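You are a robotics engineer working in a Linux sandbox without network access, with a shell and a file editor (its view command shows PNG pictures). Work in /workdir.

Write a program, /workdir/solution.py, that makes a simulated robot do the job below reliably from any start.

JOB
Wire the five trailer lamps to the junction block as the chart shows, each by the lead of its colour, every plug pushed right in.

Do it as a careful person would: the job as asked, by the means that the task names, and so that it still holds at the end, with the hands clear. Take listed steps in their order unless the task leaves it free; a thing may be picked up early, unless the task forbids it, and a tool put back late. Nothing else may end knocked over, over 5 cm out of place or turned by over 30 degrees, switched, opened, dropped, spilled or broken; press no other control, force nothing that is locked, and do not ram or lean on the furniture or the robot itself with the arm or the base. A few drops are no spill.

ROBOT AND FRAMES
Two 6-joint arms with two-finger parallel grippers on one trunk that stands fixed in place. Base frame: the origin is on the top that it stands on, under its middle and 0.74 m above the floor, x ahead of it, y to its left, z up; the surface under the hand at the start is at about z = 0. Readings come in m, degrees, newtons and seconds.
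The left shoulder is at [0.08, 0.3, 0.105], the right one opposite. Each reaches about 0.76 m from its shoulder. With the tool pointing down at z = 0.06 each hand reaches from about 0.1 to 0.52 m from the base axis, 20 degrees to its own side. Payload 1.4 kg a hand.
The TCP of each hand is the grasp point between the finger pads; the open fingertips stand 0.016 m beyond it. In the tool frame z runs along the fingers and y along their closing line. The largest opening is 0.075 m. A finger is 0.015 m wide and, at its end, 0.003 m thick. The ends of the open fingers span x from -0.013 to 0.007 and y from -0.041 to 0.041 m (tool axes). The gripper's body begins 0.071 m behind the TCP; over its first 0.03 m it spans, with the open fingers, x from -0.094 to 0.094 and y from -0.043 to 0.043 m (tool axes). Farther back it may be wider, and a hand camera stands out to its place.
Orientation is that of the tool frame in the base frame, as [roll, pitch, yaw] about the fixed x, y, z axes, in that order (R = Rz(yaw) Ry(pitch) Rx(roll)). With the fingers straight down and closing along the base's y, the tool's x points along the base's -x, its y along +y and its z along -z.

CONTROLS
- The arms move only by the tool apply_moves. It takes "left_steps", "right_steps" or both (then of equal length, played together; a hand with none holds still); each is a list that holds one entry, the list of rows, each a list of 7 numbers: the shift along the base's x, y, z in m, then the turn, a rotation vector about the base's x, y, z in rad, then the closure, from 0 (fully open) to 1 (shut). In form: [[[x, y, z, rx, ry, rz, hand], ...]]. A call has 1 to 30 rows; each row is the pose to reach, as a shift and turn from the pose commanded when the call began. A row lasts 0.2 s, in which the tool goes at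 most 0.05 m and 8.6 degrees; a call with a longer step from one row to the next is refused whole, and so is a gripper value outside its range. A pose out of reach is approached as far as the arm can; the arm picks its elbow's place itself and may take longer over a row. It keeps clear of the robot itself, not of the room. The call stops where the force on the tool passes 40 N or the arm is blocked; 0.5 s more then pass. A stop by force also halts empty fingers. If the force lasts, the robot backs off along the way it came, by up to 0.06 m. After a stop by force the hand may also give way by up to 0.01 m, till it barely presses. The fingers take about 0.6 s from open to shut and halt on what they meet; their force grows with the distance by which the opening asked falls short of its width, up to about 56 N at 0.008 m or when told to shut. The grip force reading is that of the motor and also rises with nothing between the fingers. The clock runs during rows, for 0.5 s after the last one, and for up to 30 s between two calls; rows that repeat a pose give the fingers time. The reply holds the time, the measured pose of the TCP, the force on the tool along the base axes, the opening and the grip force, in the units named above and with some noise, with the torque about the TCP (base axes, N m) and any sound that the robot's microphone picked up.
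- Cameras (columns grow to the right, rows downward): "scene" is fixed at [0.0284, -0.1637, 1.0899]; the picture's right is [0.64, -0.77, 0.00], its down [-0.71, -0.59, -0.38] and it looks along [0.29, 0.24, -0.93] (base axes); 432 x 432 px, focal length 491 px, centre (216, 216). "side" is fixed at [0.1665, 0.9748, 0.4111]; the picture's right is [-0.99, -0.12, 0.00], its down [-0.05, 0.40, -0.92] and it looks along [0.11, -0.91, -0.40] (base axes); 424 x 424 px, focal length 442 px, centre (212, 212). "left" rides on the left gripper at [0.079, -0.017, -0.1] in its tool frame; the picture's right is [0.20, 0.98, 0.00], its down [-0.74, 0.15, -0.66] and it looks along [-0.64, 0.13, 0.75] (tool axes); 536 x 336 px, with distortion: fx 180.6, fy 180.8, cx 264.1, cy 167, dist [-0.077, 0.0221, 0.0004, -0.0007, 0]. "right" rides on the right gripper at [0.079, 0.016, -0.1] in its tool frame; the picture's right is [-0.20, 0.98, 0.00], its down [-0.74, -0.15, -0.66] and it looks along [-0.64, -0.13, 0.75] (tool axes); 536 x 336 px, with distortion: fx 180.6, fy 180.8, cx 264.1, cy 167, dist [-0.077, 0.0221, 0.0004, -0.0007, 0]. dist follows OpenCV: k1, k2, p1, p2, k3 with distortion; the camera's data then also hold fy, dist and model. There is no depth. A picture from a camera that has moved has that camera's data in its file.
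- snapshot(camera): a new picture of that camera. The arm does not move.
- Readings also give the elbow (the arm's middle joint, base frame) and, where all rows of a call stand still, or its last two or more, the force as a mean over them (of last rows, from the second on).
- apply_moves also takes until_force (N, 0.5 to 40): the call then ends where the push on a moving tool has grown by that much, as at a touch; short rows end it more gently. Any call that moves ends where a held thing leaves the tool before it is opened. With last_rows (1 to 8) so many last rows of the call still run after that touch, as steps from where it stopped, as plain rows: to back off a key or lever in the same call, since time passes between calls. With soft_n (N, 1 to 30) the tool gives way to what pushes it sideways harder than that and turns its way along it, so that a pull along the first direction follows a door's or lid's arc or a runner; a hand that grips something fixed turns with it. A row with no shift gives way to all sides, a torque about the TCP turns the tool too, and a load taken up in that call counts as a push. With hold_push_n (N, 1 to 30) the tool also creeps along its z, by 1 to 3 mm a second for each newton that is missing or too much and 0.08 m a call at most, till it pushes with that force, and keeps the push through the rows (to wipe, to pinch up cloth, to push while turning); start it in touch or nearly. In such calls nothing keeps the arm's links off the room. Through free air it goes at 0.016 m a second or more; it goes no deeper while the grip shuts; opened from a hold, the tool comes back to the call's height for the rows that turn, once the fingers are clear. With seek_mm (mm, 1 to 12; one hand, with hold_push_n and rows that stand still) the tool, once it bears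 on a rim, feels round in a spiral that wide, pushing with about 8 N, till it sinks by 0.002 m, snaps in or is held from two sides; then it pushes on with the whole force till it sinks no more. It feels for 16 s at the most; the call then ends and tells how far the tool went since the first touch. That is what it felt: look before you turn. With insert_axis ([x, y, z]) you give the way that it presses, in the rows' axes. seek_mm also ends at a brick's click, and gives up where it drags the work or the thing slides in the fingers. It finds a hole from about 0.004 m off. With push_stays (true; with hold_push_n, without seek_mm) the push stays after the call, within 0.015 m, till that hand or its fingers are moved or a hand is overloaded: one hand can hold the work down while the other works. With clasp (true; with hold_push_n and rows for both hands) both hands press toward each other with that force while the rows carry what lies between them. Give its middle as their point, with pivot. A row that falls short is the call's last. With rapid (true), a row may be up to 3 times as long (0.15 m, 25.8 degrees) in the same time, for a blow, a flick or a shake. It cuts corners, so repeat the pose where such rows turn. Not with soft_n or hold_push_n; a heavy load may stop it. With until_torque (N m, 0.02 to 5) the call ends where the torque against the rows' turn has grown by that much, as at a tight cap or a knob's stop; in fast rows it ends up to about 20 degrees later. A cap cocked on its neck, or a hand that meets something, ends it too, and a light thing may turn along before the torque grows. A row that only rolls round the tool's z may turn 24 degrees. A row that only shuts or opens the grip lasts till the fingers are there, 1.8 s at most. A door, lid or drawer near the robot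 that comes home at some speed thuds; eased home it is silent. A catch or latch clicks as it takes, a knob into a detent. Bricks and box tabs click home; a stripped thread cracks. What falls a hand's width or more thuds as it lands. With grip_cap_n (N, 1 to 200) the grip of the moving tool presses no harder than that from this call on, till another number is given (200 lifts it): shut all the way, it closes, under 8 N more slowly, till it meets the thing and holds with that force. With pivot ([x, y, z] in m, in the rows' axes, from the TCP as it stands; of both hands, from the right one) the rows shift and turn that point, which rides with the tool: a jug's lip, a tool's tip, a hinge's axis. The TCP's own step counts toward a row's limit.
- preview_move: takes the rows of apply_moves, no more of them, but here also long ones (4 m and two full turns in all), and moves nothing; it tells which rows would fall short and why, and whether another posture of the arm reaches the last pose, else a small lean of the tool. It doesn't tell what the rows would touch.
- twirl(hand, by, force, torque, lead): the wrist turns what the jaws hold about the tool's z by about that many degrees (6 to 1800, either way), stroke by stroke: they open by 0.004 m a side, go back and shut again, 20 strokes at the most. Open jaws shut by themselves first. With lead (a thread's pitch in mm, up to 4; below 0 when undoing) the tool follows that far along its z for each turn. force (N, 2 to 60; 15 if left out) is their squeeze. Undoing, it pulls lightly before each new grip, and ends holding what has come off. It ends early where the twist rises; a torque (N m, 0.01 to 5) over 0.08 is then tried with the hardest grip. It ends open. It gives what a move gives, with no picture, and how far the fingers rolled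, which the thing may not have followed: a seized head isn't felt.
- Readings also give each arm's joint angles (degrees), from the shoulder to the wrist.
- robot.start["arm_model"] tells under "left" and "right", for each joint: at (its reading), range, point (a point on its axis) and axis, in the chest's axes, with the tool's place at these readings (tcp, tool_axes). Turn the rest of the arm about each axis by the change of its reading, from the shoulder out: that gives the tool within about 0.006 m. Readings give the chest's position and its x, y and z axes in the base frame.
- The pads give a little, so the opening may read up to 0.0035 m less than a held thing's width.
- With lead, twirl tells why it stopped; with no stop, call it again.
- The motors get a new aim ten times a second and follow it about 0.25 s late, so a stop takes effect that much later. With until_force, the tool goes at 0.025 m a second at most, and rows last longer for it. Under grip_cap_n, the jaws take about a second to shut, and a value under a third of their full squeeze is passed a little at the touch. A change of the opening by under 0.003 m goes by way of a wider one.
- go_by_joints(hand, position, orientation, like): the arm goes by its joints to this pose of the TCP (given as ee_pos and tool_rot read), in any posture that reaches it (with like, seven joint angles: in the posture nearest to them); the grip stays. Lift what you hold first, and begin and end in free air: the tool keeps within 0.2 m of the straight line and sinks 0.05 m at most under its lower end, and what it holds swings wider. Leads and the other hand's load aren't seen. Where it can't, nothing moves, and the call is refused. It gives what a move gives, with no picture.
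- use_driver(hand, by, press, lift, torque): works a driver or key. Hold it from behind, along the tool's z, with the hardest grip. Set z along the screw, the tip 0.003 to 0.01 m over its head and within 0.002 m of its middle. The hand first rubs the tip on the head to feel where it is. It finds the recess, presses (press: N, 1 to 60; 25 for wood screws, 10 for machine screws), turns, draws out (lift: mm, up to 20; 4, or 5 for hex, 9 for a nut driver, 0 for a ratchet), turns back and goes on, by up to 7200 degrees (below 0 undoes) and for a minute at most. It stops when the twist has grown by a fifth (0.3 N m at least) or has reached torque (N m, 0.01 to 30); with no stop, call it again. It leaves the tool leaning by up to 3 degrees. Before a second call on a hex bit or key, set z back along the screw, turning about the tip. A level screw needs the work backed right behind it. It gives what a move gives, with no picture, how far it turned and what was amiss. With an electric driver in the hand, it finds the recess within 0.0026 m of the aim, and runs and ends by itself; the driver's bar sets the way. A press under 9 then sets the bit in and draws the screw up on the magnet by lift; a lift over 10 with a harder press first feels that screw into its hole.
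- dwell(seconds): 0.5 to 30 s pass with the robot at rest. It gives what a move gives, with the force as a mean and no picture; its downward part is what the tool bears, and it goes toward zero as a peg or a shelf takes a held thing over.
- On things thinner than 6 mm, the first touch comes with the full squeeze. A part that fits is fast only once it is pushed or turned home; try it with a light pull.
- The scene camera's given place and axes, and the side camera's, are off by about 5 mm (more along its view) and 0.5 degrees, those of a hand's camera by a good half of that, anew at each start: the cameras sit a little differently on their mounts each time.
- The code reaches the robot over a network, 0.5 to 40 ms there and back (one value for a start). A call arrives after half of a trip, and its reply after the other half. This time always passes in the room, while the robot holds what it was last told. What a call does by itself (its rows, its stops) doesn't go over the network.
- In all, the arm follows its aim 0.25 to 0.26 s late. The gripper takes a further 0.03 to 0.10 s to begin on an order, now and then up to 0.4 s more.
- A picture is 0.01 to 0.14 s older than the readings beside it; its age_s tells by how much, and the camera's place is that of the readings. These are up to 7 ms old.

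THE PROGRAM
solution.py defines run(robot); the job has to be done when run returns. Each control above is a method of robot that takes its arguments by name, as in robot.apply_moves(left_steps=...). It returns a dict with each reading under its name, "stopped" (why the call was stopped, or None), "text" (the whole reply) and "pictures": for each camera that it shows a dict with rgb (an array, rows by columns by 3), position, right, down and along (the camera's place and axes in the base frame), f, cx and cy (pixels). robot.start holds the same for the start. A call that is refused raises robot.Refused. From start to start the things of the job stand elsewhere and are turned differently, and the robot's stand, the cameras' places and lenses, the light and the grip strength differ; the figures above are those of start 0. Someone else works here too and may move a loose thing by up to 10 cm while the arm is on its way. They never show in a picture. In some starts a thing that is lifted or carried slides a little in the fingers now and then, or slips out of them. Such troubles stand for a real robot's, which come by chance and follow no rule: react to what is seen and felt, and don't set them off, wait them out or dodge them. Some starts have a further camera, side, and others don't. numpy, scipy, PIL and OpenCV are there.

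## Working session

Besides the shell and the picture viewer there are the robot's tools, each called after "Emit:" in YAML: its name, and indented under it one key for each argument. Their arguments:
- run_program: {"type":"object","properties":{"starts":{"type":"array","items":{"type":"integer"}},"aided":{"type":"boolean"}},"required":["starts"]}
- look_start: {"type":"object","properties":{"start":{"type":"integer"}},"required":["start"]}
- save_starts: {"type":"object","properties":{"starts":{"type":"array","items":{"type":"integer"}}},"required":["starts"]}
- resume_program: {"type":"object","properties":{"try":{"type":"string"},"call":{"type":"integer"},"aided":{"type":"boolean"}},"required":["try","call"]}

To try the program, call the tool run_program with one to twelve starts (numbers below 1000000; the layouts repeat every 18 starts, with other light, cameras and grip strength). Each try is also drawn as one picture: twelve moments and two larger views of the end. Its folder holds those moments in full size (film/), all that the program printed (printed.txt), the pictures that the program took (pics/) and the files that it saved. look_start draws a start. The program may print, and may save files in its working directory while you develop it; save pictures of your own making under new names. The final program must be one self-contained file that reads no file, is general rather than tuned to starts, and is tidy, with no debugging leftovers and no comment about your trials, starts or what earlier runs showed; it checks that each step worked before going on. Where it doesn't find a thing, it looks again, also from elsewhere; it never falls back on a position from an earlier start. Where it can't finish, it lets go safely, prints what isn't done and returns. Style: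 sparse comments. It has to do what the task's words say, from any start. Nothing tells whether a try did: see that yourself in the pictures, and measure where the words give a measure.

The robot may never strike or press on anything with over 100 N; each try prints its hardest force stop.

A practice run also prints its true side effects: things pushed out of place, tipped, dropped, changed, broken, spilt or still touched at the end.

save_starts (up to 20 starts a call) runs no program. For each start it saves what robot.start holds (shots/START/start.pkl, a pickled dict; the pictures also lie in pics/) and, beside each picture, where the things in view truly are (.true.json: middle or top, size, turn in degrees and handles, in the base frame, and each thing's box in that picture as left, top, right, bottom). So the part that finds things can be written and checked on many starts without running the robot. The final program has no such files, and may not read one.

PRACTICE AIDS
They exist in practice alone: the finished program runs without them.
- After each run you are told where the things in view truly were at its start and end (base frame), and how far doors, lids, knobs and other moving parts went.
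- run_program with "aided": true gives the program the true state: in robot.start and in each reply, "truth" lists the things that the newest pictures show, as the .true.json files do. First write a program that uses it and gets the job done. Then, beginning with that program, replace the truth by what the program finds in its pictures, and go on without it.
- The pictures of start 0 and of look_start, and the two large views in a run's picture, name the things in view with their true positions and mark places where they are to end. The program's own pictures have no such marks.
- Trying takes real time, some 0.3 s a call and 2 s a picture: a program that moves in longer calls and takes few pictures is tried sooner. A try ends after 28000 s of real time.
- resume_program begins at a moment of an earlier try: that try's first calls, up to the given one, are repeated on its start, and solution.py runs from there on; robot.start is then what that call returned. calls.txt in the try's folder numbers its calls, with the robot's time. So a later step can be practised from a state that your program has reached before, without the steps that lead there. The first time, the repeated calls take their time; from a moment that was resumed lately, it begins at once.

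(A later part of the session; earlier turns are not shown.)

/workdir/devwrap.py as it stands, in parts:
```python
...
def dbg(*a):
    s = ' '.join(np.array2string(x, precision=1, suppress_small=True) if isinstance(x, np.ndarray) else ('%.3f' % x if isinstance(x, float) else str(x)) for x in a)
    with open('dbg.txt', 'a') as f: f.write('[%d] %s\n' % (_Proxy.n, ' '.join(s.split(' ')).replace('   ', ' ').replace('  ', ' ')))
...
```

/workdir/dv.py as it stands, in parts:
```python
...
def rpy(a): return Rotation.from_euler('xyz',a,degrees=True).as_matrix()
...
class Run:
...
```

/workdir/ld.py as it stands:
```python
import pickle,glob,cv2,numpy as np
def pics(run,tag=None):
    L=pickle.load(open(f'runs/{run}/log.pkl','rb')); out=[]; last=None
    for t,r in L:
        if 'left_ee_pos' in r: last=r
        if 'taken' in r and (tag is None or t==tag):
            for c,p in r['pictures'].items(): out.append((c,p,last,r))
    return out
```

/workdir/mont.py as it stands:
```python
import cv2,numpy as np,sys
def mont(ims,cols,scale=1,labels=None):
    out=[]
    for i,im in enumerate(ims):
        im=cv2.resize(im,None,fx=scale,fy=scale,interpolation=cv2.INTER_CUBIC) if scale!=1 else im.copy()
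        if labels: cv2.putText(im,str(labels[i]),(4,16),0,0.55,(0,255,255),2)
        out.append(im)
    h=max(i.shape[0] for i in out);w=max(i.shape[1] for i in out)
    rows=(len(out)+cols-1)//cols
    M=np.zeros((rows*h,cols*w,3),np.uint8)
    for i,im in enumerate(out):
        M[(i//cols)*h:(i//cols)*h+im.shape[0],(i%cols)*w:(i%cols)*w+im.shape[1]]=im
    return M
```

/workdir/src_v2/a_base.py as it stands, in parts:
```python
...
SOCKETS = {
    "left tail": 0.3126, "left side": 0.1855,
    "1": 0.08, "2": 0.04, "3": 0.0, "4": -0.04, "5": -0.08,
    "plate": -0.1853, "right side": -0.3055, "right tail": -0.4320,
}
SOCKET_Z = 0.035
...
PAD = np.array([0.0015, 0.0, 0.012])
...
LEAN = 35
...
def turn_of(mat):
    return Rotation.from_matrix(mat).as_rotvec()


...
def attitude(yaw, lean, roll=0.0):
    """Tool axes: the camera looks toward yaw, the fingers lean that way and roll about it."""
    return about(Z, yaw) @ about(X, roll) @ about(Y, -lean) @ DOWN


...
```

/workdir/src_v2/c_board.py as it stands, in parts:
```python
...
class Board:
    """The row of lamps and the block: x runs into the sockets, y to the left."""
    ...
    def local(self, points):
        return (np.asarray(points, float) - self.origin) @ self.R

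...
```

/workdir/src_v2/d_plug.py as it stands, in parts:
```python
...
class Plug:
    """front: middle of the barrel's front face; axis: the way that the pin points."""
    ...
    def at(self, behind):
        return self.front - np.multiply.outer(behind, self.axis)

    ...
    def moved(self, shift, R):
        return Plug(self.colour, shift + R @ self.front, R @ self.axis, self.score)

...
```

```bash
cd /workdir; cat > t19.py <<'EOF'
import re,sys,glob
import numpy as np
def nums(s): return [float(x) for x in re.findall(r'-?\d+\.?\d*(?:e-?\d+)?',s)]
for d in sorted(glob.glob(f'runs/{sys.argv[1]}_start*')):
    L=open(d+'/dbg.txt').read().split('\n'); cur=None; first=False
    for i,l in enumerate(L):
        b=l.split('] ',1)[-1]
        if b.startswith('GRASP'): g=b.split(); name=b.split('-> ')[1].split(' entry')[0]; hand=g[2][0]; ent=b.split('entry ')[1].split()[0]
        if b.startswith('touch '): tF=nums(L[i+1].split(' F ')[1])[2]
        if b.startswith('down'): dn=nums(b)
        if b.startswith('held'): h=nums(b); first=True
        if b.startswith('aim'): a=nums(b)
        if b.startswith('touch: short') and first:
            first=False; t=nums(b); F=nums(L[i-1].split(' F ')[1])[:3]
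            out=''; j=i+1
            while not L[j].split('] ',1)[1].startswith('relaxed'):
                if ' mv ' in L[j] and L[j+1].split('] ',1)[1].startswith('push'): m=nums(L[j].split(' mv ')[1]); out+=' P(%3.0f,%2.0f° F%3.0f %s%s)'%(np.linalg.norm(m[1:4]),np.linalg.norm(m[4:7]),m[11],'B' if 'blocked' in L[j] else 'S' if 'stopped' in L[j] else '','!' if 'snap' in L[j] else '')
                j+=1
            print('%2s %4s %-6s %s%3s tF%3.0f sunk%5.1f rel%5.1f held%5.1f %4.1f a%4.1f ref%5.1f %4.1f s%.2f now%5.1f %4.1f tilt%3.0f| t%5.1f z%4.1f F%3.0f%s%s rel%5.1f'%(d.split('start')[1],l.split(']')[0][1:],name[:1]+name[-4:],hand,ent,tF,dn[0],dn[1],h[0],h[2],h[5],h[6],h[8],h[9],a[3],a[5],a[-1],t[0],t[3],F[0],'!' if 'snap' in b else ' ',out,nums(L[j].split('] ',1)[1])[0]))
EOF
python3 t19.py 007
```

```text
13   45 ltail  l  0 tF 10 sunk -2.5 rel  0.4 held 17.9  1.1 a-0.5 ref -2.1  0.8 s0.72 now -0.2 -0.3 tilt 91| t  7.2 z 0.3 F-11  P( 93,22° F-24 !) rel  3.3
13   85 55     l  0 tF  1 sunk -1.1 rel  4.2 held 21.8  0.9 a 0.4 ref -2.8  0.4 s0.55 now -1.5  0.3 tilt 88| t  5.4 z 0.1 F -7  P( 78,20° F-18 !) rel -0.6
13  115 rtail  r  0 tF  0 sunk -3.4 rel -1.6 held 16.7  3.3 a-0.5 ref -1.3 -0.3 s0.51 now -1.0  0.1 tilt 93| t 13.3 z-9.4 F -5  P(100,22° F  0 B) rel 17.4
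13  180 44     r  0 tF  3 sunk -4.9 rel  1.3 held 18.9  3.3 a 0.8 ref -0.2  0.1 s0.51 now -0.1 -0.1 tilt 90| t  9.2 z 0.6 F-10  P( 71,18° F-19 !) rel  3.6
13  215 22     l  0 tF 16 sunk -5.0 rel  1.3 held 18.4  3.1 a 3.0 ref -0.3 -0.2 s0.40 now -1.8 -0.8 tilt 87| t 10.6 z-2.9 F -6  P( 92,22° F-22 ) P( 24, 6° F -3 B) rel 20.6
13  293 33     l  0 tF -1 sunk -0.8 rel  0.1 held 18.3  1.5 a 1.8 ref -3.0 -0.0 s0.57 now -1.3  0.2 tilt 89| t  4.9 z-0.2 F -8  P( 87,21° F-15 !) rel -1.3
13  326 lside  l  0 tF 12 sunk  0.2 rel -2.4 held 14.4  0.5 a-0.5 ref -0.6  0.1 s0.65 now -2.6  0.5 tilt 91| t  5.9 z 0.1 F -5  P(100,23° F-25 !) rel  1.1
13  385 rside  l-28 tF -1 sunk -5.7 rel -0.4 held 17.4  1.8 a-0.1 ref -1.7 -1.3 s0.49 now -0.4  0.5 tilt 90| t  9.2 z-1.8 F -6  P( 76,18° F-13 ) P( 20, 5° F-28 ) rel  9.5
13  497 plate  l  0 tF 17 sunk -2.5 rel  1.6 held 19.2  0.4 a 0.8 ref -0.3  0.9 s0.13 now -9.6  0.3 tilt 87| t -0.4 z 0.1 F -6  P( 73,19° F-10 !) rel -6.6
13  616 11     l  0 tF  8 sunk -3.7 rel -1.4 held 16.8  2.6 a 2.6 ref -2.3 -0.5 s0.43 now -1.4  0.1 tilt 89| t  6.7 z 1.1 F -8  P( 95,22° F-17 !) rel  0.6
13  767 22     l  0 tF -1 sunk -4.6 rel  6.4 held 26.0  1.2 a 0.9 ref -2.7  0.6 s0.26 now  0.3 -0.9 tilt 91| t  5.7 z 0.7 F -7  P( 89,21° F-24 !) rel  0.1
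16   49 55     r  0 tF  4 sunk -2.6 rel  4.1 held 19.7  1.6 a-0.7 ref -0.3 -0.3 s0.58 now -1.2  1.3 tilt 91| t  6.5 z-0.0 F-10  P( 75,19° F-20 !) rel  2.5
16   80 lside  l  0 tF  5 sunk  0.7 rel -0.9 held 16.1  0.4 a 1.5 ref -2.5  0.3 s0.70 now -1.6  0.7 tilt 89| t  4.6 z 0.2 F -9  P( 92,22° F-20 !) rel -1.2
16  115 rside  r  0 tF 20 sunk -7.7 rel -0.6 held 11.1  0.5 a-1.8 ref  8.4  1.1 s0.73 now -0.3 -1.4 tilt 96| t 15.5 z-5.5 F-18  P( 99,22° F  2 B) rel 17.9
16  185 rside  r  0 tF  2 sunk-10.7 rel -2.5 held 13.5  8.6 a 5.9 ref  4.6 -0.7 s0.32 now -1.2  0.3 tilt103| t 16.1 z-5.1 F-11  P(101,23° F -0 B) rel 23.4
16  260 rside  r  0 tF 16 sunk -8.1 rel  1.2 held 13.8  8.2 a 7.1 ref  4.5  1.6 s0.30 now  0.2 -1.1 tilt102| t 16.5 z-3.5 F-10  P(102,23° F  0 B) rel 19.9
16  327 rtail  r  0 tF -2 sunk -4.3 rel -0.3 held 16.0  2.7 a 1.0 ref  0.7  0.4 s0.61 now -0.8  0.0 tilt 92| t 13.6 z-4.6 F -8  P( 91,21° F-26 ) P( 24, 6° F -1 B) rel 23.2
16  401 44     r  0 tF  1 sunk  0.5 rel -0.6 held 16.2  1.4 a 1.2 ref -1.6  0.4 s0.49 now -2.5  0.6 tilt 88| t  5.5 z 1.1 F -6  P( 74,19° F-19 !) rel -0.3
16  472 33     r  0 tF  4 sunk -2.5 rel -0.4 held 17.3  3.0 a 1.8 ref -3.7  1.3 s0.20 now  3.5 -0.6 tilt 73| t  9.8 z-3.1 F -7  P( 72,19° F-16 ) P( 19, 5° F-22 ) rel 10.2
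16  566 ltail  l  0 tF 20 sunk -2.0 rel -1.1 held 16.4  0.6 a-1.1 ref -4.2  1.9 s0.73 now -0.0 -0.8 tilt 91| t 10.1 z-2.3 F-14  P( 99,22° F -3 S) rel 21.2
16  607 rside  r  0 tF 18 sunk-11.3 rel  1.2 held 14.1  5.0 a 5.4 ref  2.5  0.7 s0.84 now -0.6  0.3 tilt100| t 13.2 z-3.4 F-11  P(102,23° F  0 B) rel 15.6
16  677 rside  r  0 tF 17 sunk -7.0 rel  1.4 held 13.9  7.2 a 7.7 ref  3.1  0.3 s0.51 now -0.7  0.4 tilt103| t 13.5 z-2.0 F -9  P(103,23° F  2 B) rel  8.8
16  731 plate  l-20 tF  1 sunk -2.0 rel  6.6 held 22.4 -2.7 a 0.5 ref -3.2  1.4 s0.21 now -0.9 -0.5 tilt 89| t  5.9 z 0.4 F -6  P( 73,18° F-20 !) rel  0.1
16  794 11     l  0 tF  3 sunk -1.1 rel  4.3 held 20.4 -1.3 a-5.7 ref-10.6  3.2 s0.79 now -1.6  0.3 tilt 86| t  1.4 z 1.2 F -2  P( 72,18° F-12 ) P( 19, 5° F-10 ) rel -4.3
16  876 22     r  0 tF  6 sunk -0.2 rel -0.9 held 15.2 -2.1 a-0.7 ref  0.6  1.8 s0.27 now -5.6 -0.3 tilt 91| t  5.5 z-0.2 F -6  P( 68,18° F-20 !) rel  0.1
16 1060 lside  l  0 tF 19 sunk -3.6 rel -2.2 held 14.3  0.5 a-2.3 ref  1.9  0.2 s0.58 now -3.5  1.0 tilt 92| t  9.4 z 0.2 F-12  P( 89,21° F-27 !) rel  5.5
 4   43 55     l  0 tF 13 sunk -3.8 rel  1.3 held 19.7  0.2 a-1.1 ref -1.0  0.8 s0.46 now -0.3  0.4 tilt 90| t  5.8 z-1.1 F -6  P( 71,19° F-16 !) rel -0.0
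 4   78 33     l  0 tF -0 sunk -0.4 rel  4.1 held 21.2  2.1 a 2.5 ref -3.8 -0.0 s0.64 now -1.9  0.2 tilt 90| t  4.4 z-0.5 F -6  P( 82,20° F-21 !) rel -2.7
 4  114 44     r  0 tF -1 sunk -1.3 rel -0.4 held 16.9  1.6 a-1.7 ref -1.9  0.7 s0.61 now -1.6  0.2 tilt 90| t  7.4 z-0.2 F -7  P( 66,18° F-18 !) rel  1.7
 4  147 rside  r  0 tF 10 sunk -6.0 rel  1.4 held 18.1  3.4 a 0.2 ref -0.5  0.2 s0.64 now -0.3 -0.0 tilt 96| t  8.4 z-0.7 F-16  P( 91,21° F-23 !) rel  4.5
 4  180 22     l  0 tF 21 sunk -6.4 rel  0.6 held 17.2  3.2 a 2.4 ref -1.0  0.6 s0.46 now -2.3 -1.3 tilt 89| t  9.3 z-2.7 F -5  P( 86,21° F-23 ) P( 23, 5° F -3 B) rel 17.7
 4  225 lside  l  0 tF 11 sunk -1.1 rel -1.1 held 17.0 -0.7 a 0.8 ref -2.9  0.7 s0.67 now -0.6  0.2 tilt 91| t  5.3 z-1.4 F -9  P(101,23° F-17 !) rel -0.4
 4  288 ltail  l  0 tF  0 sunk -0.4 rel  2.5 held 20.0  1.8 a-4.7 ref -3.0  0.2 s0.61 now -0.8 -0.8 tilt 88| t  9.4 z-5.1 F -4  P( 85,20° F-26 ) P( 22, 5° F  0 B) rel 14.7
 4  331 11     l  0 tF  0 sunk  0.0 rel  0.7 held 17.6  2.0 a 2.9 ref -2.4 -0.1 s0.68 now -0.5  0.0 tilt 89| t  7.8 z-2.2 F -9  P( 92,22° F-28 ) P( 24, 6° F -0 B) rel 16.8
 4  374 rtail  r  0 tF 17 sunk -5.0 rel  2.2 held 19.1  1.4 a-0.3 ref -3.4  0.3 s0.48 now -2.1  0.8 tilt 97| t  5.2 z-1.1 F -8  P( 99,22° F-22 !) rel  0.4
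 4  407 plate  l  0 tF  7 sunk -8.9 rel  1.4 held 18.1  3.5 a-0.0 ref -5.2  0.8 s0.28 now  7.5 -2.1 tilt 94| t 12.8 z-4.6 F-11  P( 67,18° F-20 ) P( 17, 5° F-30 ) rel 13.4
 6   58 ltail  l  0 tF  0 sunk -0.4 rel -1.7 held 16.0 -0.9 a 0.7 ref -1.9 -1.0 s0.71 now  0.6 -0.3 tilt 90| t 13.3 z-8.3 F -8  P(102,23° F -3 B) rel 20.5
 6  102 lside  r 20 tF -1 sunk -0.6 rel -0.4 held 17.3  0.1 a 1.4 ref -2.1 -1.4 s0.72 now -0.2 -0.0 tilt 91| t  9.5 z-3.3 F -2  P( 78,19° F-23 ) P( 20, 5° F-22 ) rel  9.6
 6  171 33     r  0 tF 11 sunk  0.5 rel -1.9 held 14.7 -1.9 a-1.6 ref -2.6  0.1 s0.64 now -0.1 -0.3 tilt 90| t  7.1 z-1.5 F -8  P( 77,19° F-21 !) rel  0.5
 6  209 rside  r  0 tF  6 sunk -0.6 rel  1.9 held 19.0  0.7 a-0.9 ref -5.0  0.8 s0.61 now -0.5 -0.5 tilt 91| t  4.0 z-0.4 F -9  P(100,22° F-22 !) rel -2.2
 6  241 11     l  0 tF  3 sunk -2.1 rel -2.5 held 14.9  1.9 a-0.1 ref -2.3 -0.1 s0.75 now -1.5  0.7 tilt 92| t  7.1 z-0.4 F -9  P( 82,20° F-24 !) rel  1.2
 6  281 rtail  r  0 tF 19 sunk -6.4 rel -2.0 held 14.6  2.6 a-2.4 ref -0.8  0.3 s0.56 now -1.0  0.0 tilt 95| t 13.0 z-6.4 F -7  P( 88,21° F-30 ) P( 23, 5° F -1 B) rel 23.9
 6  331 22     r  0 tF  3 sunk -7.0 rel -0.0 held 16.7  3.8 a-0.4 ref -0.3  1.4 s0.30 now -0.7 -1.5 tilt 91| t 12.5 z-4.4 F -6  P( 73,19° F-21 ) P( 19, 5° F-28 ) rel 12.7
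 6  369 plate  r  0 tF  9 sunk -3.4 rel  1.3 held 17.8  0.3 a 1.2 ref -0.9  1.4 s0.20 now -2.3 -1.0 tilt 88| t  8.0 z-1.1 F-10  P( 96,22° F-29 ) P( 26, 6° F  2 B!) rel  1.4
 6  453 44     l  0 tF  2 sunk -5.1 rel  1.2 held 19.1  1.7 a-2.5 ref -4.1  0.1 s0.61 now -1.7  0.5 tilt 90| t  4.7 z 0.3 F -2  P( 70,18° F-23 !) rel -1.5
 6  522 55     r  0 tF  3 sunk -6.0 rel  0.7 held 18.5  3.2 a-0.4 ref -2.6 -0.8 s0.49 now -0.7  0.8 tilt 93| t  7.4 z-0.2 F -9  P( 82,20° F-24 !) rel  2.1
 8   53 55     r  0 tF  3 sunk -2.1 rel  6.8 held 22.3  0.5 a 0.6 ref -1.0  0.8 s0.42 now -0.5  0.3 tilt 89| t  5.3 z-0.5 F -5  P( 70,18° F-16 !) rel  0.4
 8   84 lside  l  0 tF  5 sunk  0.3 rel -0.4 held 17.0 -0.5 a-0.1 ref  0.9  1.4 s0.64 now -1.7  0.1 tilt 91| t  6.4 z-1.5 F-10  P( 93,22° F-22 !) rel  2.4
 8  120 ltail  l  0 tF 16 sunk -1.0 rel -1.0 held 15.7  1.2 a 1.0 ref  2.1  1.8 s0.81 now -0.8 -0.2 tilt 91| t 13.7 z-2.9 F-14  P( 96,22° F -4 B) rel 20.2
 8  163 33     r  0 tF  9 sunk -0.3 rel  0.3 held 17.2  0.5 a-0.4 ref -2.9  1.3 s0.79 now  0.6 -0.1 tilt 90| t  4.9 z-1.1 F -6  P( 66,18° F-14 !) rel -1.2
 8  196 rside  r  0 tF 17 sunk -8.9 rel  0.6 held 17.3  3.4 a-0.7 ref  2.3 -0.3 s0.44 now  2.6  0.4 tilt 93| t 13.6 z-5.0 F-11  P( 95,22° F -0 B) rel 16.1
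 8  267 rside  r  0 tF 18 sunk-12.8 rel -2.2 held 10.6 10.5 a 0.6 ref -3.1  1.1 s0.39 now  6.2  0.6 tilt107| t 24.6 z-11.1 F-11  P( 95,21° F -2 B) rel 33.6
 8  349 11     l  0 tF  0 sunk -1.8 rel -0.2 held 15.3  3.5 a 3.0 ref  0.7  0.3 s0.69 now -0.2 -0.0 tilt 90| t  9.5 z 1.3 F-10  P( 77,20° F-21 !) rel  4.3
 8  398 rside  r  0 tF  9 sunk -7.6 rel -0.4 held 14.7  9.3 a 7.5 ref  1.0  0.1 s0.51 now  2.4  0.8 tilt101| t 13.7 z-4.2 F -9  P(100,23° F  1 B) rel 20.3
 8  473 44     r  0 tF  2 sunk -1.4 rel  2.6 held 17.9  0.2 a-0.5 ref -0.0  1.4 s0.56 now -0.8  0.5 tilt 91| t  6.4 z-0.9 F -4  P( 67,18° F-17 !) rel  1.1
 8  615 22     l  0 tF 17 sunk  2.1 rel  2.1 held 18.4 -3.6 a 0.1 ref -7.3  2.6 s0.59 now -2.9 -0.0 tilt 92| t  0.4 z 1.0 F -1  P( 71,19° F-10 ) P( 18, 5° F-23 ) rel -4.7
 8  703 22     l  0 tF 11 sunk -2.6 rel  4.3 held 21.2  2.3 a 2.8 ref  3.8  0.8 s0.27 now  1.7  0.4 tilt 88| t 15.5 z-2.5 F-12  P( 72,19° F-24 !) rel  8.4
 9   45 33     l  0 tF  4 sunk -2.8 rel  2.0 held 18.6 -0.2 a-1.4 ref -1.8  1.2 s0.59 now -2.3  0.4 tilt 91| t  5.0 z-1.1 F-10  P( 88,21° F-22 !) rel -0.6
 9   81 55     l  0 tF 15 sunk -1.9 rel  3.3 held 18.0  0.4 a 1.1 ref -1.3  0.9 s0.64 now -0.4 -0.1 tilt 89| t  5.9 z 0.1 F -8  P( 81,20° F-11 !) rel  0.7
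 9  113 44     l  0 tF 11 sunk -3.3 rel  1.6 held 17.0  1.9 a 1.8 ref  0.7  0.2 s0.57 now -0.1  0.5 tilt 92| t  7.9 z 0.7 F-12  P( 86,21° F-26 !) rel  3.4
 9  147 lside  l  0 tF  8 sunk -2.4 rel  0.7 held 16.1  0.8 a 2.0 ref  0.8  0.6 s0.77 now -1.3  0.3 tilt 89| t  9.5 z-1.1 F-11  P(101,23° F -3 S) rel 17.6
 9  184 22     l  0 tF  7 sunk -5.9 rel -0.1 held 14.2  2.8 a-0.1 ref  2.7  2.9 s0.42 now -1.0 -2.2 tilt 92| t 10.7 z 0.9 F-14  P( 93,21° F-31 !) rel  6.8
 9  224 plate  l  0 tF -2 sunk -1.1 rel -1.5 held 14.9  0.8 a-0.1 ref  1.2  1.3 s0.32 now  0.4  0.1 tilt 91| t 10.3 z 0.9 F -8  P( 73,19° F-25 !) rel  4.4
 9  262 ltail  l  0 tF  6 sunk -1.8 rel  3.5 held 18.4  0.1 a 0.7 ref  1.9  0.2 s0.68 now  0.2 -0.4 tilt 91| t 14.7 z-5.9 F-11  P( 91,21° F -3 B) rel 23.5
 9  303 11     l  0 tF  5 sunk -2.3 rel -1.1 held 15.1  1.1 a 0.8 ref  0.9  2.3 s0.41 now -1.9 -1.5 tilt 88| t  8.0 z 0.9 F-13  P( 98,22° F-19 !) rel  3.7
 9  362 rtail  r  0 tF  9 sunk -2.5 rel -2.1 held 15.2  1.9 a 0.1 ref -0.0  0.5 s0.70 now -0.1 -0.5 tilt 93| t  9.7 z 0.5 F-15  P( 99,22° F-26 !) rel  7.0
 9  436 rside  l-20 tF  6 sunk -6.0 rel  2.2 held 18.1  1.7 a-0.4 ref  1.6  0.7 s0.44 now  0.1 -0.3 tilt 92| t 10.1 z-0.0 F-11  P( 74,18° F-23 !) rel  4.8
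```

```bash
cd /workdir; cat > t20.py <<'EOF'
from dv import *
import sys,dv
dv.dbg=lambda *a:None
for d in sorted(glob.glob(f'runs/{sys.argv[1]}_start*')):
    r=Run(d.split('/')[1]); b=[k for n in r.keeps for t,k in r.keeps[n] if t=='board'][0]; B=Board(b['origin'],b['yaw'])
    last={}
    for n in sorted(r.calls):
        for t in r.calls[n][2].get('truth') or []:
            if 'plug' in t['name'] and abs(t['centre'][2]-0.034)<0.0015 and abs(t['tilt']-90)<6:
                l=B.local(t['centre']); name=min(SOCKETS,key=lambda k:abs(SOCKETS[k]-l[1]))
                if abs(l[0]+0.0155)<0.015: last[name]=np.array(t['centre'])
    xs=[c[0] for c in last.values()]; X0=np.median(xs); Y0=np.median([c[1]-SOCKETS[k] for k,c in last.items()])
    seq=[(n,t,k) for n in sorted(r.keeps) for t,k in r.keeps[n]]; first=False
    for i,(n,t,k) in enumerate(seq):
        if t=='ref': first=True; nref=n
        if t=='held' and first:
            nxt=[r.calls[m] for m in range(n+1,n+3)]
            if nxt[1][0]=='snapshot': continue
            first=False; p=Plug(k['colour'],k['front'],k['axis']).moved(*k['tool']); pred=B.local(p.at(0.0155))-[-0.0155,SOCKETS[k['name']],SOCKET_Z]
            home=last.get(k['name'],np.array([X0,Y0+SOCKETS[k['name']],0]))*[1,1,0]+0.0345*Z
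            T=min([t for t in r.calls[n][2]['truth'] if t['name']==k['colour']+' plug'],key=lambda t:np.linalg.norm(t['centre']-home)); e=(T['centre']-home-pred)*1e3
            Tr=[t for t in r.calls[nref][2]['truth'] if t['name']==k['colour']+' plug']; Tr=max(Tr,key=lambda t:t['centre'][2])
            ok=any('snap' in str(r.calls[m][2].get('heard')) for m in range(n+1,n+4)); A=attitude(0,LEAN)
            L=r.calls[n][2]; h=r.shots[n][0]; fx=np.degrees(turn_of(k['tool'][1]@rpy(L[h+'_tool_rot']).T))
            print('%2s %4d %-10s %s %s err x%5.1f y%5.1f z%5.1f tilt %3.0f (ref %3.0f) tipz%5.1f | held %4.1f %4.1f a%4.1f | fix pitch %4.1f yaw %4.1f F%5.1f'%(d.split('start')[1],n,k['name'],h[0],'ok ' if ok else 'BAD',*e,T['tilt'],Tr['tilt'],(T['centre'][2]-0.0345)*1e3+24*np.sin(np.radians(T['tilt']-90)),*((A@(k['front']-PAD))[[0,2]]*1e3),(A@k['axis'])[2]*57.3,fx[1],fx[2],L[h+'_ft_force'][0] if h+'_ft_force' in L else 0))
EOF
python3 t20.py 007
```

```text
Traceback (most recent call last):
  File "/workdir/t20.py", line 24, in <module>
    L=r.calls[n][2]; h=r.shots[n][0]; fx=np.degrees(turn_of(k['tool'][1]@rpy(L[h+'_tool_rot']).T))
                                                                             ~^^^^^^^^^^^^^^^
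KeyError: 'left_tool_rot'
```

```bash
cd /workdir; sed -i 's/L=r.calls\[n\]\[2\]; h=/L=r.shots[n][2]; h=/' t20.py; python3 t20.py 007
```

```text
13   44 left tail  l ok  err x  3.9 y  1.3 z -1.4 tilt  91 (ref  91) tipz -2.1 | held 17.9  1.1 a-0.5 | fix pitch  1.9 yaw  1.0 F  3.0
13   84 5          l ok  err x -1.5 y  0.9 z -0.7 tilt  88 (ref  90) tipz -3.3 | held 21.8  0.9 a 0.4 | fix pitch -0.7 yaw  0.3 F  0.8
13  114 right tail r BAD err x  5.8 y  0.0 z -4.3 tilt  93 (ref  89) tipz -3.2 | held 16.7  3.3 a-0.5 | fix pitch  3.1 yaw  2.5 F -1.8
13  179 4          r ok  err x  3.7 y  0.3 z -2.1 tilt  90 (ref  91) tipz -2.5 | held 18.9  3.3 a 0.8 | fix pitch  1.1 yaw  2.7 F -0.1
13  214 2          l BAD err x  2.8 y  0.8 z -2.9 tilt  87 (ref  90) tipz -3.8 | held 18.4  3.1 a 3.0 | fix pitch -0.1 yaw  0.6 F -0.9
13  292 3          l ok  err x -2.0 y  1.0 z -0.6 tilt  89 (ref  90) tipz -0.9 | held 18.3  1.5 a 1.8 | fix pitch -0.7 yaw  0.5 F  1.7
13  325 left side  l ok  err x  1.2 y  0.3 z -1.1 tilt  91 (ref  90) tipz -1.1 | held 14.4  0.5 a-0.5 | fix pitch  1.9 yaw  0.9 F  3.1
13  384 right side l BAD err x  3.4 y -0.9 z -2.7 tilt  90 (ref  89) tipz -3.5 | held 17.4  1.8 a-0.1 | fix pitch -1.0 yaw  0.5 F  0.8
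13  496 plate      l ok  err x -8.7 y  0.6 z  0.1 tilt  87 (ref  89) tipz -1.8 | held 19.2  0.4 a 0.8 | fix pitch -0.9 yaw  0.5 F -1.9
13  615 1          l ok  err x -0.3 y  1.3 z -1.4 tilt  89 (ref  90) tipz -1.9 | held 16.8  2.6 a 2.6 | fix pitch  0.1 yaw  0.6 F -2.7
13  766 2          l ok  err x -0.1 y  0.1 z -1.7 tilt  91 (ref  90) tipz -1.1 | held 26.0  1.2 a 0.9 | fix pitch  0.5 yaw  0.6 F  0.8
16   48 5          r ok  err x  2.0 y -0.1 z -1.4 tilt  91 (ref  90) tipz -1.1 | held 19.7  1.6 a-0.7 | fix pitch  1.8 yaw  0.3 F -2.0
16   79 left side  l ok  err x -2.1 y  0.0 z  0.1 tilt  89 (ref  90) tipz  0.1 | held 16.1  0.4 a 1.5 | fix pitch -1.1 yaw -0.2 F -2.9
16  114 right side r BAD err x 14.3 y -0.3 z -1.2 tilt  96 (ref  89) tipz  0.0 | held 11.1  0.5 a-1.8 | fix pitch  1.0 yaw  0.4 F -2.8
16  184 right side r BAD err x 13.1 y -0.1 z -5.5 tilt 103 (ref 105) tipz -0.1 | held 13.5  8.6 a 5.9 | fix pitch  1.0 yaw  0.3 F -3.7
16  259 right side r BAD err x 12.6 y  0.1 z -4.2 tilt 102 (ref 109) tipz -0.5 | held 13.8  8.2 a 7.1 | fix pitch  0.9 yaw  0.0 F  0.8
16  326 right tail r BAD err x  5.8 y -3.7 z -2.9 tilt  92 (ref  89) tipz -1.7 | held 16.0  2.7 a 1.0 | fix pitch -0.3 yaw  0.1 F -1.7
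16  400 4          r ok  err x -1.6 y -1.2 z -0.7 tilt  88 (ref  90) tipz -2.3 | held 16.2  1.4 a 1.2 | fix pitch  1.4 yaw  0.1 F  1.0
16  471 3          r BAD err x  5.3 y -0.4 z  1.4 tilt  73 (ref  75) tipz -5.5 | held 17.3  3.0 a 1.8 | fix pitch  1.4 yaw -0.0 F  2.3
16  565 left tail  l BAD err x  2.2 y  0.9 z -1.1 tilt  91 (ref  89) tipz -1.1 | held 16.4  0.6 a-1.1 | fix pitch -0.8 yaw -0.2 F  1.9
16  606 right side r BAD err x  8.9 y -0.5 z -3.5 tilt 100 (ref 104) tipz  1.7 | held 14.1  5.0 a 5.4 | fix pitch  0.8 yaw  0.2 F -1.3
16  676 right side r BAD err x  8.6 y -0.3 z -1.8 tilt 103 (ref 110) tipz  2.9 | held 13.9  7.2 a 7.7 | fix pitch  0.6 yaw  0.2 F -1.6
16  730 plate      l ok  err x -0.8 y -0.1 z -0.4 tilt  89 (ref  89) tipz -1.9 | held 22.4 -2.7 a 0.5 | fix pitch -1.0 yaw -0.8 F -2.8
16  793 1          l BAD err x -7.8 y  1.7 z  2.0 tilt  86 (ref  80) tipz -0.2 | held 20.4 -1.3 a-5.7 | fix pitch -0.4 yaw -0.6 F  1.1
16  875 2          r ok  err x -0.4 y -0.4 z -1.0 tilt  91 (ref  90) tipz -0.1 | held 15.2 -2.1 a-0.7 | fix pitch  1.6 yaw  0.1 F -1.7
16 1059 left side  l ok  err x  5.4 y -0.4 z -0.8 tilt  92 (ref  90) tipz  1.3 | held 14.3  0.5 a-2.3 | fix pitch -1.1 yaw -0.7 F  1.7
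 4   42 5          l ok  err x -0.1 y  0.2 z  0.0 tilt  90 (ref  91) tipz -0.5 | held 19.7  0.2 a-1.1 | fix pitch  0.5 yaw -0.9 F -2.4
 4   77 3          l ok  err x -1.9 y  0.1 z  0.3 tilt  90 (ref  89) tipz -0.5 | held 21.2  2.1 a 2.5 | fix pitch  0.3 yaw -0.7 F -4.3
 4  113 4          r ok  err x  1.5 y  0.0 z -0.9 tilt  90 (ref  89) tipz -0.5 | held 16.9  1.6 a-1.7 | fix pitch -0.9 yaw  1.5 F -2.1
 4  146 right side r ok  err x  6.0 y  0.5 z -2.6 tilt  96 (ref  92) tipz  0.0 | held 18.1  3.4 a 0.2 | fix pitch  1.6 yaw  1.7 F  1.5
 4  179 2          l BAD err x  2.1 y -0.0 z -3.1 tilt  89 (ref  91) tipz -3.9 | held 17.2  3.2 a 2.4 | fix pitch  0.9 yaw -0.5 F -0.8
 4  224 left side  l ok  err x -0.1 y -0.8 z -1.0 tilt  91 (ref  91) tipz -0.1 | held 17.0 -0.7 a 0.8 | fix pitch  3.2 yaw -0.6 F -0.7
 4  287 left tail  l BAD err x  2.8 y -0.3 z -2.6 tilt  88 (ref  81) tipz -3.3 | held 20.0  1.8 a-4.7 | fix pitch  3.8 yaw -0.3 F  0.2
 4  330 1          l BAD err x  0.4 y -0.4 z -0.7 tilt  89 (ref  89) tipz -0.9 | held 17.6  2.0 a 2.9 | fix pitch  0.9 yaw -0.7 F -2.7
 4  373 right tail r ok  err x  0.5 y -1.0 z -3.0 tilt  97 (ref  92) tipz -0.6 | held 19.1  1.4 a-0.3 | fix pitch  1.1 yaw  1.6 F -2.9
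 4  406 plate      l BAD err x  7.6 y  1.4 z -4.6 tilt  94 (ref  90) tipz -2.8 | held 18.1  3.5 a-0.0 | fix pitch  0.9 yaw -0.7 F -2.3
 6   57 left tail  l BAD err x  7.1 y  0.1 z -5.0 tilt  90 (ref  90) tipz -5.5 | held 16.0 -0.9 a 0.7 | fix pitch  1.6 yaw -0.4 F -2.1
 6  101 left side  r BAD err x  5.1 y  0.6 z -4.2 tilt  91 (ref  90) tipz -4.1 | held 17.3  0.1 a 1.4 | fix pitch  0.1 yaw -1.3 F -1.0
 6  170 3          r ok  err x -0.1 y -0.9 z -0.9 tilt  90 (ref  90) tipz -1.5 | held 14.7 -1.9 a-1.6 | fix pitch -0.3 yaw -1.1 F -3.8
 6  208 right side r ok  err x -2.6 y  0.4 z -2.0 tilt  91 (ref  90) tipz -2.1 | held 19.0  0.7 a-0.9 | fix pitch  2.1 yaw -1.5 F  1.3
 6  240 1          l ok  err x  0.6 y  0.2 z -2.2 tilt  92 (ref  90) tipz -0.7 | held 14.9  1.9 a-0.1 | fix pitch  0.6 yaw -0.5 F -2.1
 6  280 right tail r BAD err x  6.8 y -0.3 z -4.0 tilt  95 (ref  90) tipz -1.4 | held 14.6  2.6 a-2.4 | fix pitch  2.9 yaw -1.4 F -1.4
 6  330 2          r BAD err x  6.4 y -0.9 z -3.8 tilt  91 (ref  89) tipz -3.1 | held 16.7  3.8 a-0.4 | fix pitch -0.3 yaw -1.2 F -3.1
 6  368 plate      r ok  err x  2.1 y -0.4 z -1.9 tilt  88 (ref  90) tipz -3.3 | held 17.8  0.3 a 1.2 | fix pitch  1.7 yaw -1.7 F -2.2
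 6  452 4          l ok  err x -1.4 y  0.7 z -1.8 tilt  90 (ref  86) tipz -2.5 | held 19.1  1.7 a-2.5 | fix pitch  1.0 yaw -0.6 F -3.8
 6  521 5          r ok  err x  1.9 y -0.4 z -2.4 tilt  93 (ref  90) tipz -1.2 | held 18.5  3.2 a-0.4 | fix pitch  0.8 yaw -1.2 F  0.1
 8   52 5          r ok  err x -0.7 y -0.3 z  0.7 tilt  89 (ref  89) tipz  0.1 | held 22.3  0.5 a 0.6 | fix pitch -1.1 yaw -3.1 F  1.0
 8   83 left side  l ok  err x  2.5 y -0.2 z  0.2 tilt  91 (ref  90) tipz  0.9 | held 17.0 -0.5 a-0.1 | fix pitch  3.9 yaw -2.9 F  1.9
 8  119 left tail  l BAD err x  8.2 y  0.6 z -1.7 tilt  91 (ref  92) tipz -2.1 | held 15.7  1.2 a 1.0 | fix pitch  3.8 yaw -2.9 F  0.3
 8  162 3          r ok  err x -1.1 y  0.5 z  1.4 tilt  90 (ref  91) tipz  2.5 | held 17.2  0.5 a-0.4 | fix pitch -1.6 yaw -2.7 F -1.1
 8  195 right side r BAD err x 10.8 y  0.8 z -3.5 tilt  93 (ref  90) tipz -1.2 | held 17.3  3.4 a-0.7 | fix pitch  0.0 yaw -2.6 F -7.3
 8  266 right side r BAD err x 17.4 y  1.3 z -6.7 tilt 107 (ref 108) tipz -3.5 | held 10.6 10.5 a 0.6 | fix pitch  0.5 yaw -2.7 F -4.2
 8  348 1          l ok  err x  5.6 y  0.8 z -1.6 tilt  90 (ref  90) tipz -2.5 | held 15.3  3.5 a 3.0 | fix pitch  1.2 yaw -3.1 F -0.2
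 8  397 right side r BAD err x  9.1 y  1.7 z -5.5 tilt 101 (ref 105) tipz -0.9 | held 14.7  9.3 a 7.5 | fix pitch  0.9 yaw -2.9 F  0.0
 8  472 4          r ok  err x  1.4 y  0.2 z  1.0 tilt  91 (ref  91) tipz  0.9 | held 17.9  0.2 a-0.5 | fix pitch -1.8 yaw -3.0 F -0.9
 8  614 2          l BAD err x -7.5 y -0.4 z  0.5 tilt  92 (ref  90) tipz  2.3 | held 18.4 -3.6 a 0.1 | fix pitch  1.4 yaw -2.9 F  1.7
 8  702 2          l ok  err x 10.5 y -0.9 z -0.7 tilt  88 (ref  89) tipz -2.3 | held 21.2  2.3 a 2.8 | fix pitch  1.0 yaw -3.2 F -1.3
 9   44 3          l ok  err x -0.9 y  0.5 z  0.7 tilt  91 (ref  90) tipz  0.9 | held 18.6 -0.2 a-1.4 | fix pitch  0.1 yaw -2.5 F -2.6
 9   80 5          l ok  err x  0.1 y  0.3 z -0.1 tilt  89 (ref  89) tipz  0.1 | held 18.0  0.4 a 1.1 | fix pitch  0.1 yaw -2.7 F -1.9
 9  112 4          l ok  err x  4.5 y  0.9 z -1.3 tilt  92 (ref  92) tipz  0.3 | held 17.0  1.9 a 1.8 | fix pitch -0.0 yaw -2.6 F -3.8
 9  146 left side  l BAD err x  2.6 y  0.2 z -0.2 tilt  89 (ref  89) tipz -0.9 | held 16.1  0.8 a 2.0 | fix pitch  0.2 yaw -2.5 F  1.1
 9  183 2          l ok  err x  7.4 y  0.4 z -2.8 tilt  92 (ref  90) tipz -2.7 | held 14.2  2.8 a-0.1 | fix pitch  0.5 yaw -2.6 F  1.6
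 9  223 plate      l ok  err x  5.6 y  0.2 z -1.9 tilt  91 (ref  90) tipz -1.1 | held 14.9  0.8 a-0.1 | fix pitch  0.4 yaw -2.4 F  2.5
 9  261 left tail  l BAD err x  8.8 y  1.0 z -3.4 tilt  91 (ref  89) tipz -3.1 | held 18.4  0.1 a 0.7 | fix pitch  0.2 yaw -2.3 F -2.9
 9  302 1          l ok  err x  2.7 y  0.8 z -0.3 tilt  88 (ref  88) tipz -1.3 | held 15.1  1.1 a 0.8 | fix pitch  0.3 yaw -2.6 F -0.7
 9  361 right tail r ok  err x  6.5 y -0.2 z -3.0 tilt  93 (ref  89) tipz -1.2 | held 15.2  1.9 a 0.1 | fix pitch -2.6 yaw -0.8 F  3.7
 9  435 right side l ok  err x  5.4 y -0.8 z -2.1 tilt  92 (ref  90) tipz -0.7 | held 18.1  1.7 a-0.4 | fix pitch  0.2 yaw -2.7 F  5.7
```

```bash
cd /workdir; python3 - <<'EOF'
from dv import *
for s in (16,6,13,4,9):
    r=Run(f'007_start{s}'); last={}
    for n in sorted(r.calls):
        for t in r.calls[n][2].get('truth') or []:
            if 'plug' in t['name'] and n>max(r.calls)-16: last[(t['name'][:2],round(t['centre'][1]*25))]=t
    print(s,' | '.join('%s %.0f %.0f %.0f t%s'%(k[0],*(np.array(t['centre'])*1e3),t['tilt']) for k,t in sorted(last.items(),key=lambda x:-x[0][1])))
print(t)
EOF
for s in 16 6; do tac runs/007_start$s/dbg.txt | grep -m 42 -E "\] (gap|REVIEW)" | tac | awk '/REVIEW/{print "   => " $0; next} {printf "%s; ", $0}' | sed -E 's/\[[0-9]+\] //g; s/gap [a-z0-9 ]* dist//g; s/ true [^;]*;/;/g'; done; grep -h -A0 "gap" runs/007_start{4,9}/dbg.txt | head -20 | cut -c1-120
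```

```text
16 ye 365 310 33 t92 | br 366 185 34 t90 | ye 365 79 34 t90 | wh 366 40 34 t91 | br 364 0 35 t89 | gr 366 -39 34 t90 | bl 366 -80 34 t91 | wh 366 -185 34 t90 | bl 365 -305 34 t89 | gr 365 -427 34 t90
6 ye 414 310 34 t90 | br 415 185 33 t93 | ye 416 80 34 t90 | wh 416 40 34 t90 | br 416 0 33 t92 | gr 416 -40 34 t91 | bl 416 -80 33 t92 | wh 414 -185 34 t90 | bl 416 -305 34 t91 | gr 415 -430 33 t92
13 ye 415 410 35 t87 | br 416 285 34 t90 | ye 416 179 34 t90 | wh 416 140 34 t91 | br 416 100 34 t89 | gr 416 60 34 t90 | bl 416 20 34 t91 | wh 416 -85 34 t90 | bl 416 -205 34 t90 | gr 415 -330 33 t92
4 ye 365 410 34 t89 | br 365 285 33 t93 | ye 366 180 34 t89 | wh 366 140 34 t90 | br 366 100 34 t90 | gr 366 60 34 t90 | bl 366 20 34 t90 | wh 366 -85 33 t92 | bl 365 -205 33 t94 | gr 365 -330 33 t94
9 ye 415 459 33 t93 | br 415 335 34 t89 | ye 416 229 34 t89 | wh 416 190 34 t90 | br 416 150 34 t91 | gr 416 110 34 t90 | bl 416 70 34 t90 | wh 416 -35 34 t90 | bl 416 -154 34 t90 | gr 415 -280 33 t94
{'name': 'blue plug', 'centre': [0.416, -0.154, 0.034], 'size': [0.013, 0.013, 0.048], 'yaw': -93.0, 'tilt': 90, 'foot_top_z': [0.025, 0.043]}
 0.218 fill 1.000 score 0.964 0.405;  0.246 fill 1.000 score 0.733 1.569;    => REVIEW 5 0.000
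 0.215 fill 1.000 score 0.679 -1.171;  0.223 fill 1.000 score 1.000 0.240;    => REVIEW right side -0.001
 0.170 fill 1.000 score 0.962 0.602;  0.210 fill 1.000 score 1.000 1.464;  0.224 fill 1.000 score 1.000 0.972;  0.245 fill 1.000 score 0.967 1.477;    => REVIEW 1 0.001
 0.210 fill 1.000 score 1.000 1.650;    => REVIEW left tail 0.002
 0.211 fill 0.989 score 0.856 1.007;  0.222 fill 1.000 score 0.607 -0.605;  0.226 fill 1.000 score 0.667 -0.171;    => REVIEW 2 -0.001
 0.206 fill 1.000 score 0.786 1.586;  0.241 fill 1.000 score 0.800 0.715;  0.269 fill 1.000 score 0.567 0.220;    => REVIEW plate 0.001
 0.205 fill 0.989 score 1.000 1.670;  0.212 fill 0.989 score 1.000 1.498;  0.241 fill 0.986 score 0.967 1.863;    => REVIEW 3 0.001
 0.213 fill 0.994 score 1.000 1.560;  0.221 fill 0.971 score 0.964 0.584;    => REVIEW left side 0.001
 0.205 fill 1.000 score 1.000 0.503;  0.206 fill 1.000 score 1.000 0.370;  0.264 fill 1.000 score 0.867 1.011;  0.270 fill 1.000 score 0.750 1.165;    => REVIEW 4 0.000
 0.215 fill 0.952 score 0.929 -0.113;    => REVIEW right tail -0.000
 0.205 fill 1.000 score 1.000 0.246;  0.216 fill 1.000 score 1.000 1.772;  0.245 fill 1.000 score 0.719 0.592;    => REVIEW 5 0.000
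 0.214 fill 1.000 score 0.731 -0.718;  0.222 fill 1.000 score 1.000 0.181;    => REVIEW right side -0.001
 0.222 fill 1.000 score 1.000 0.391;    => REVIEW right tail 0.000
 0.215 fill 1.000 score 1.000 0.956;  0.220 fill 1.000 score 1.000 0.896;  0.256 fill 1.000 score 0.667 0.612;    => REVIEW 5 0.001
 0.224 fill 1.000 score 0.643 0.507;  0.229 fill 1.000 score 1.000 0.205;    => REVIEW right side 0.000
 0.214 fill 1.000 score 1.000 0.479;  0.229 fill 1.000 score 1.000 1.232;  0.257 fill 1.000 score 0.967 1.720;    => REVIEW 1 0.000
 0.213 fill 1.000 score 1.000 1.964;    => REVIEW left tail 0.002
 0.216 fill 1.000 score 0.821 -0.560;  0.226 fill 1.000 score 0.654 0.522;  0.238 fill 1.000 score 0.577 1.202;    => REVIEW 2 -0.001
 0.217 fill 1.000 score 0.857 1.584;  0.248 fill 1.000 score 0.643 0.848;    => REVIEW plate 0.001
 0.210 fill 1.000 score 1.000 1.516;  0.224 fill 0.997 score 1.000 1.251;  0.245 fill 0.999 score 1.000 0.792;    => REVIEW 3 0.001
 0.216 fill 1.000 score 1.000 3.020;  0.224 fill 1.000 score 0.964 1.477;    => REVIEW left side 0.001
 0.212 fill 1.000 score 1.000 0.559;  0.216 fill 1.000 score 1.000 0.451;  0.268 fill 1.000 score 0.900 1.113;    => REVIEW 4 0.000
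 0.224 fill 1.000 score 1.000 0.367;    => REVIEW right tail 0.000
 0.216 fill 1.000 score 1.000 0.375;  0.221 fill 1.000 score 1.000 1.064;  0.256 fill 1.000 score 0.643 1.376;    => REVIEW 5 0.000
 0.225 fill 1.000 score 0.679 -0.737;  0.230 fill 1.000 score 1.000 0.240;    => REVIEW right side -0.001
[49] gap 5 blue dist 0.180 fill 1.000 score 0.964 0.621 true (366 20 34) tilt 90
--
[84] gap 3 brown dist 0.179 fill 1.000 score 1.000 0.722 true (366 100 34) tilt 89
--
[120] gap 4 green dist 0.177 fill 1.000 score 0.962 0.500 true (366 60 34) tilt 90
--
[153] gap right side blue dist 0.180 fill 1.000 score 1.000 0.527 true (365 -205 32) tilt 95
--
[193] gap 2 white dist 0.168 fill 0.966 score 1.000 1.509 true (366 140 34) tilt 90
--
[231] gap left side brown dist 0.178 fill 1.000 score 0.929 1.175 true (366 285 34) tilt 91
--
[302] gap left tail yellow dist 0.173 fill 1.000 score 0.964 4.075 true (365 410 35) tilt 88
--
[348] gap 1 yellow dist 0.168 fill 1.000 score 1.000 0.793 true (366 180 34) tilt 89
--
[380] gap right tail green dist 0.177 fill 1.000 score 1.000 1.705 true (365 -330 32) tilt 95
--
[423] gap plate white dist 0.184 fill 0.999 score 0.750 1.214 true (366 -85 33) tilt 92
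--
```

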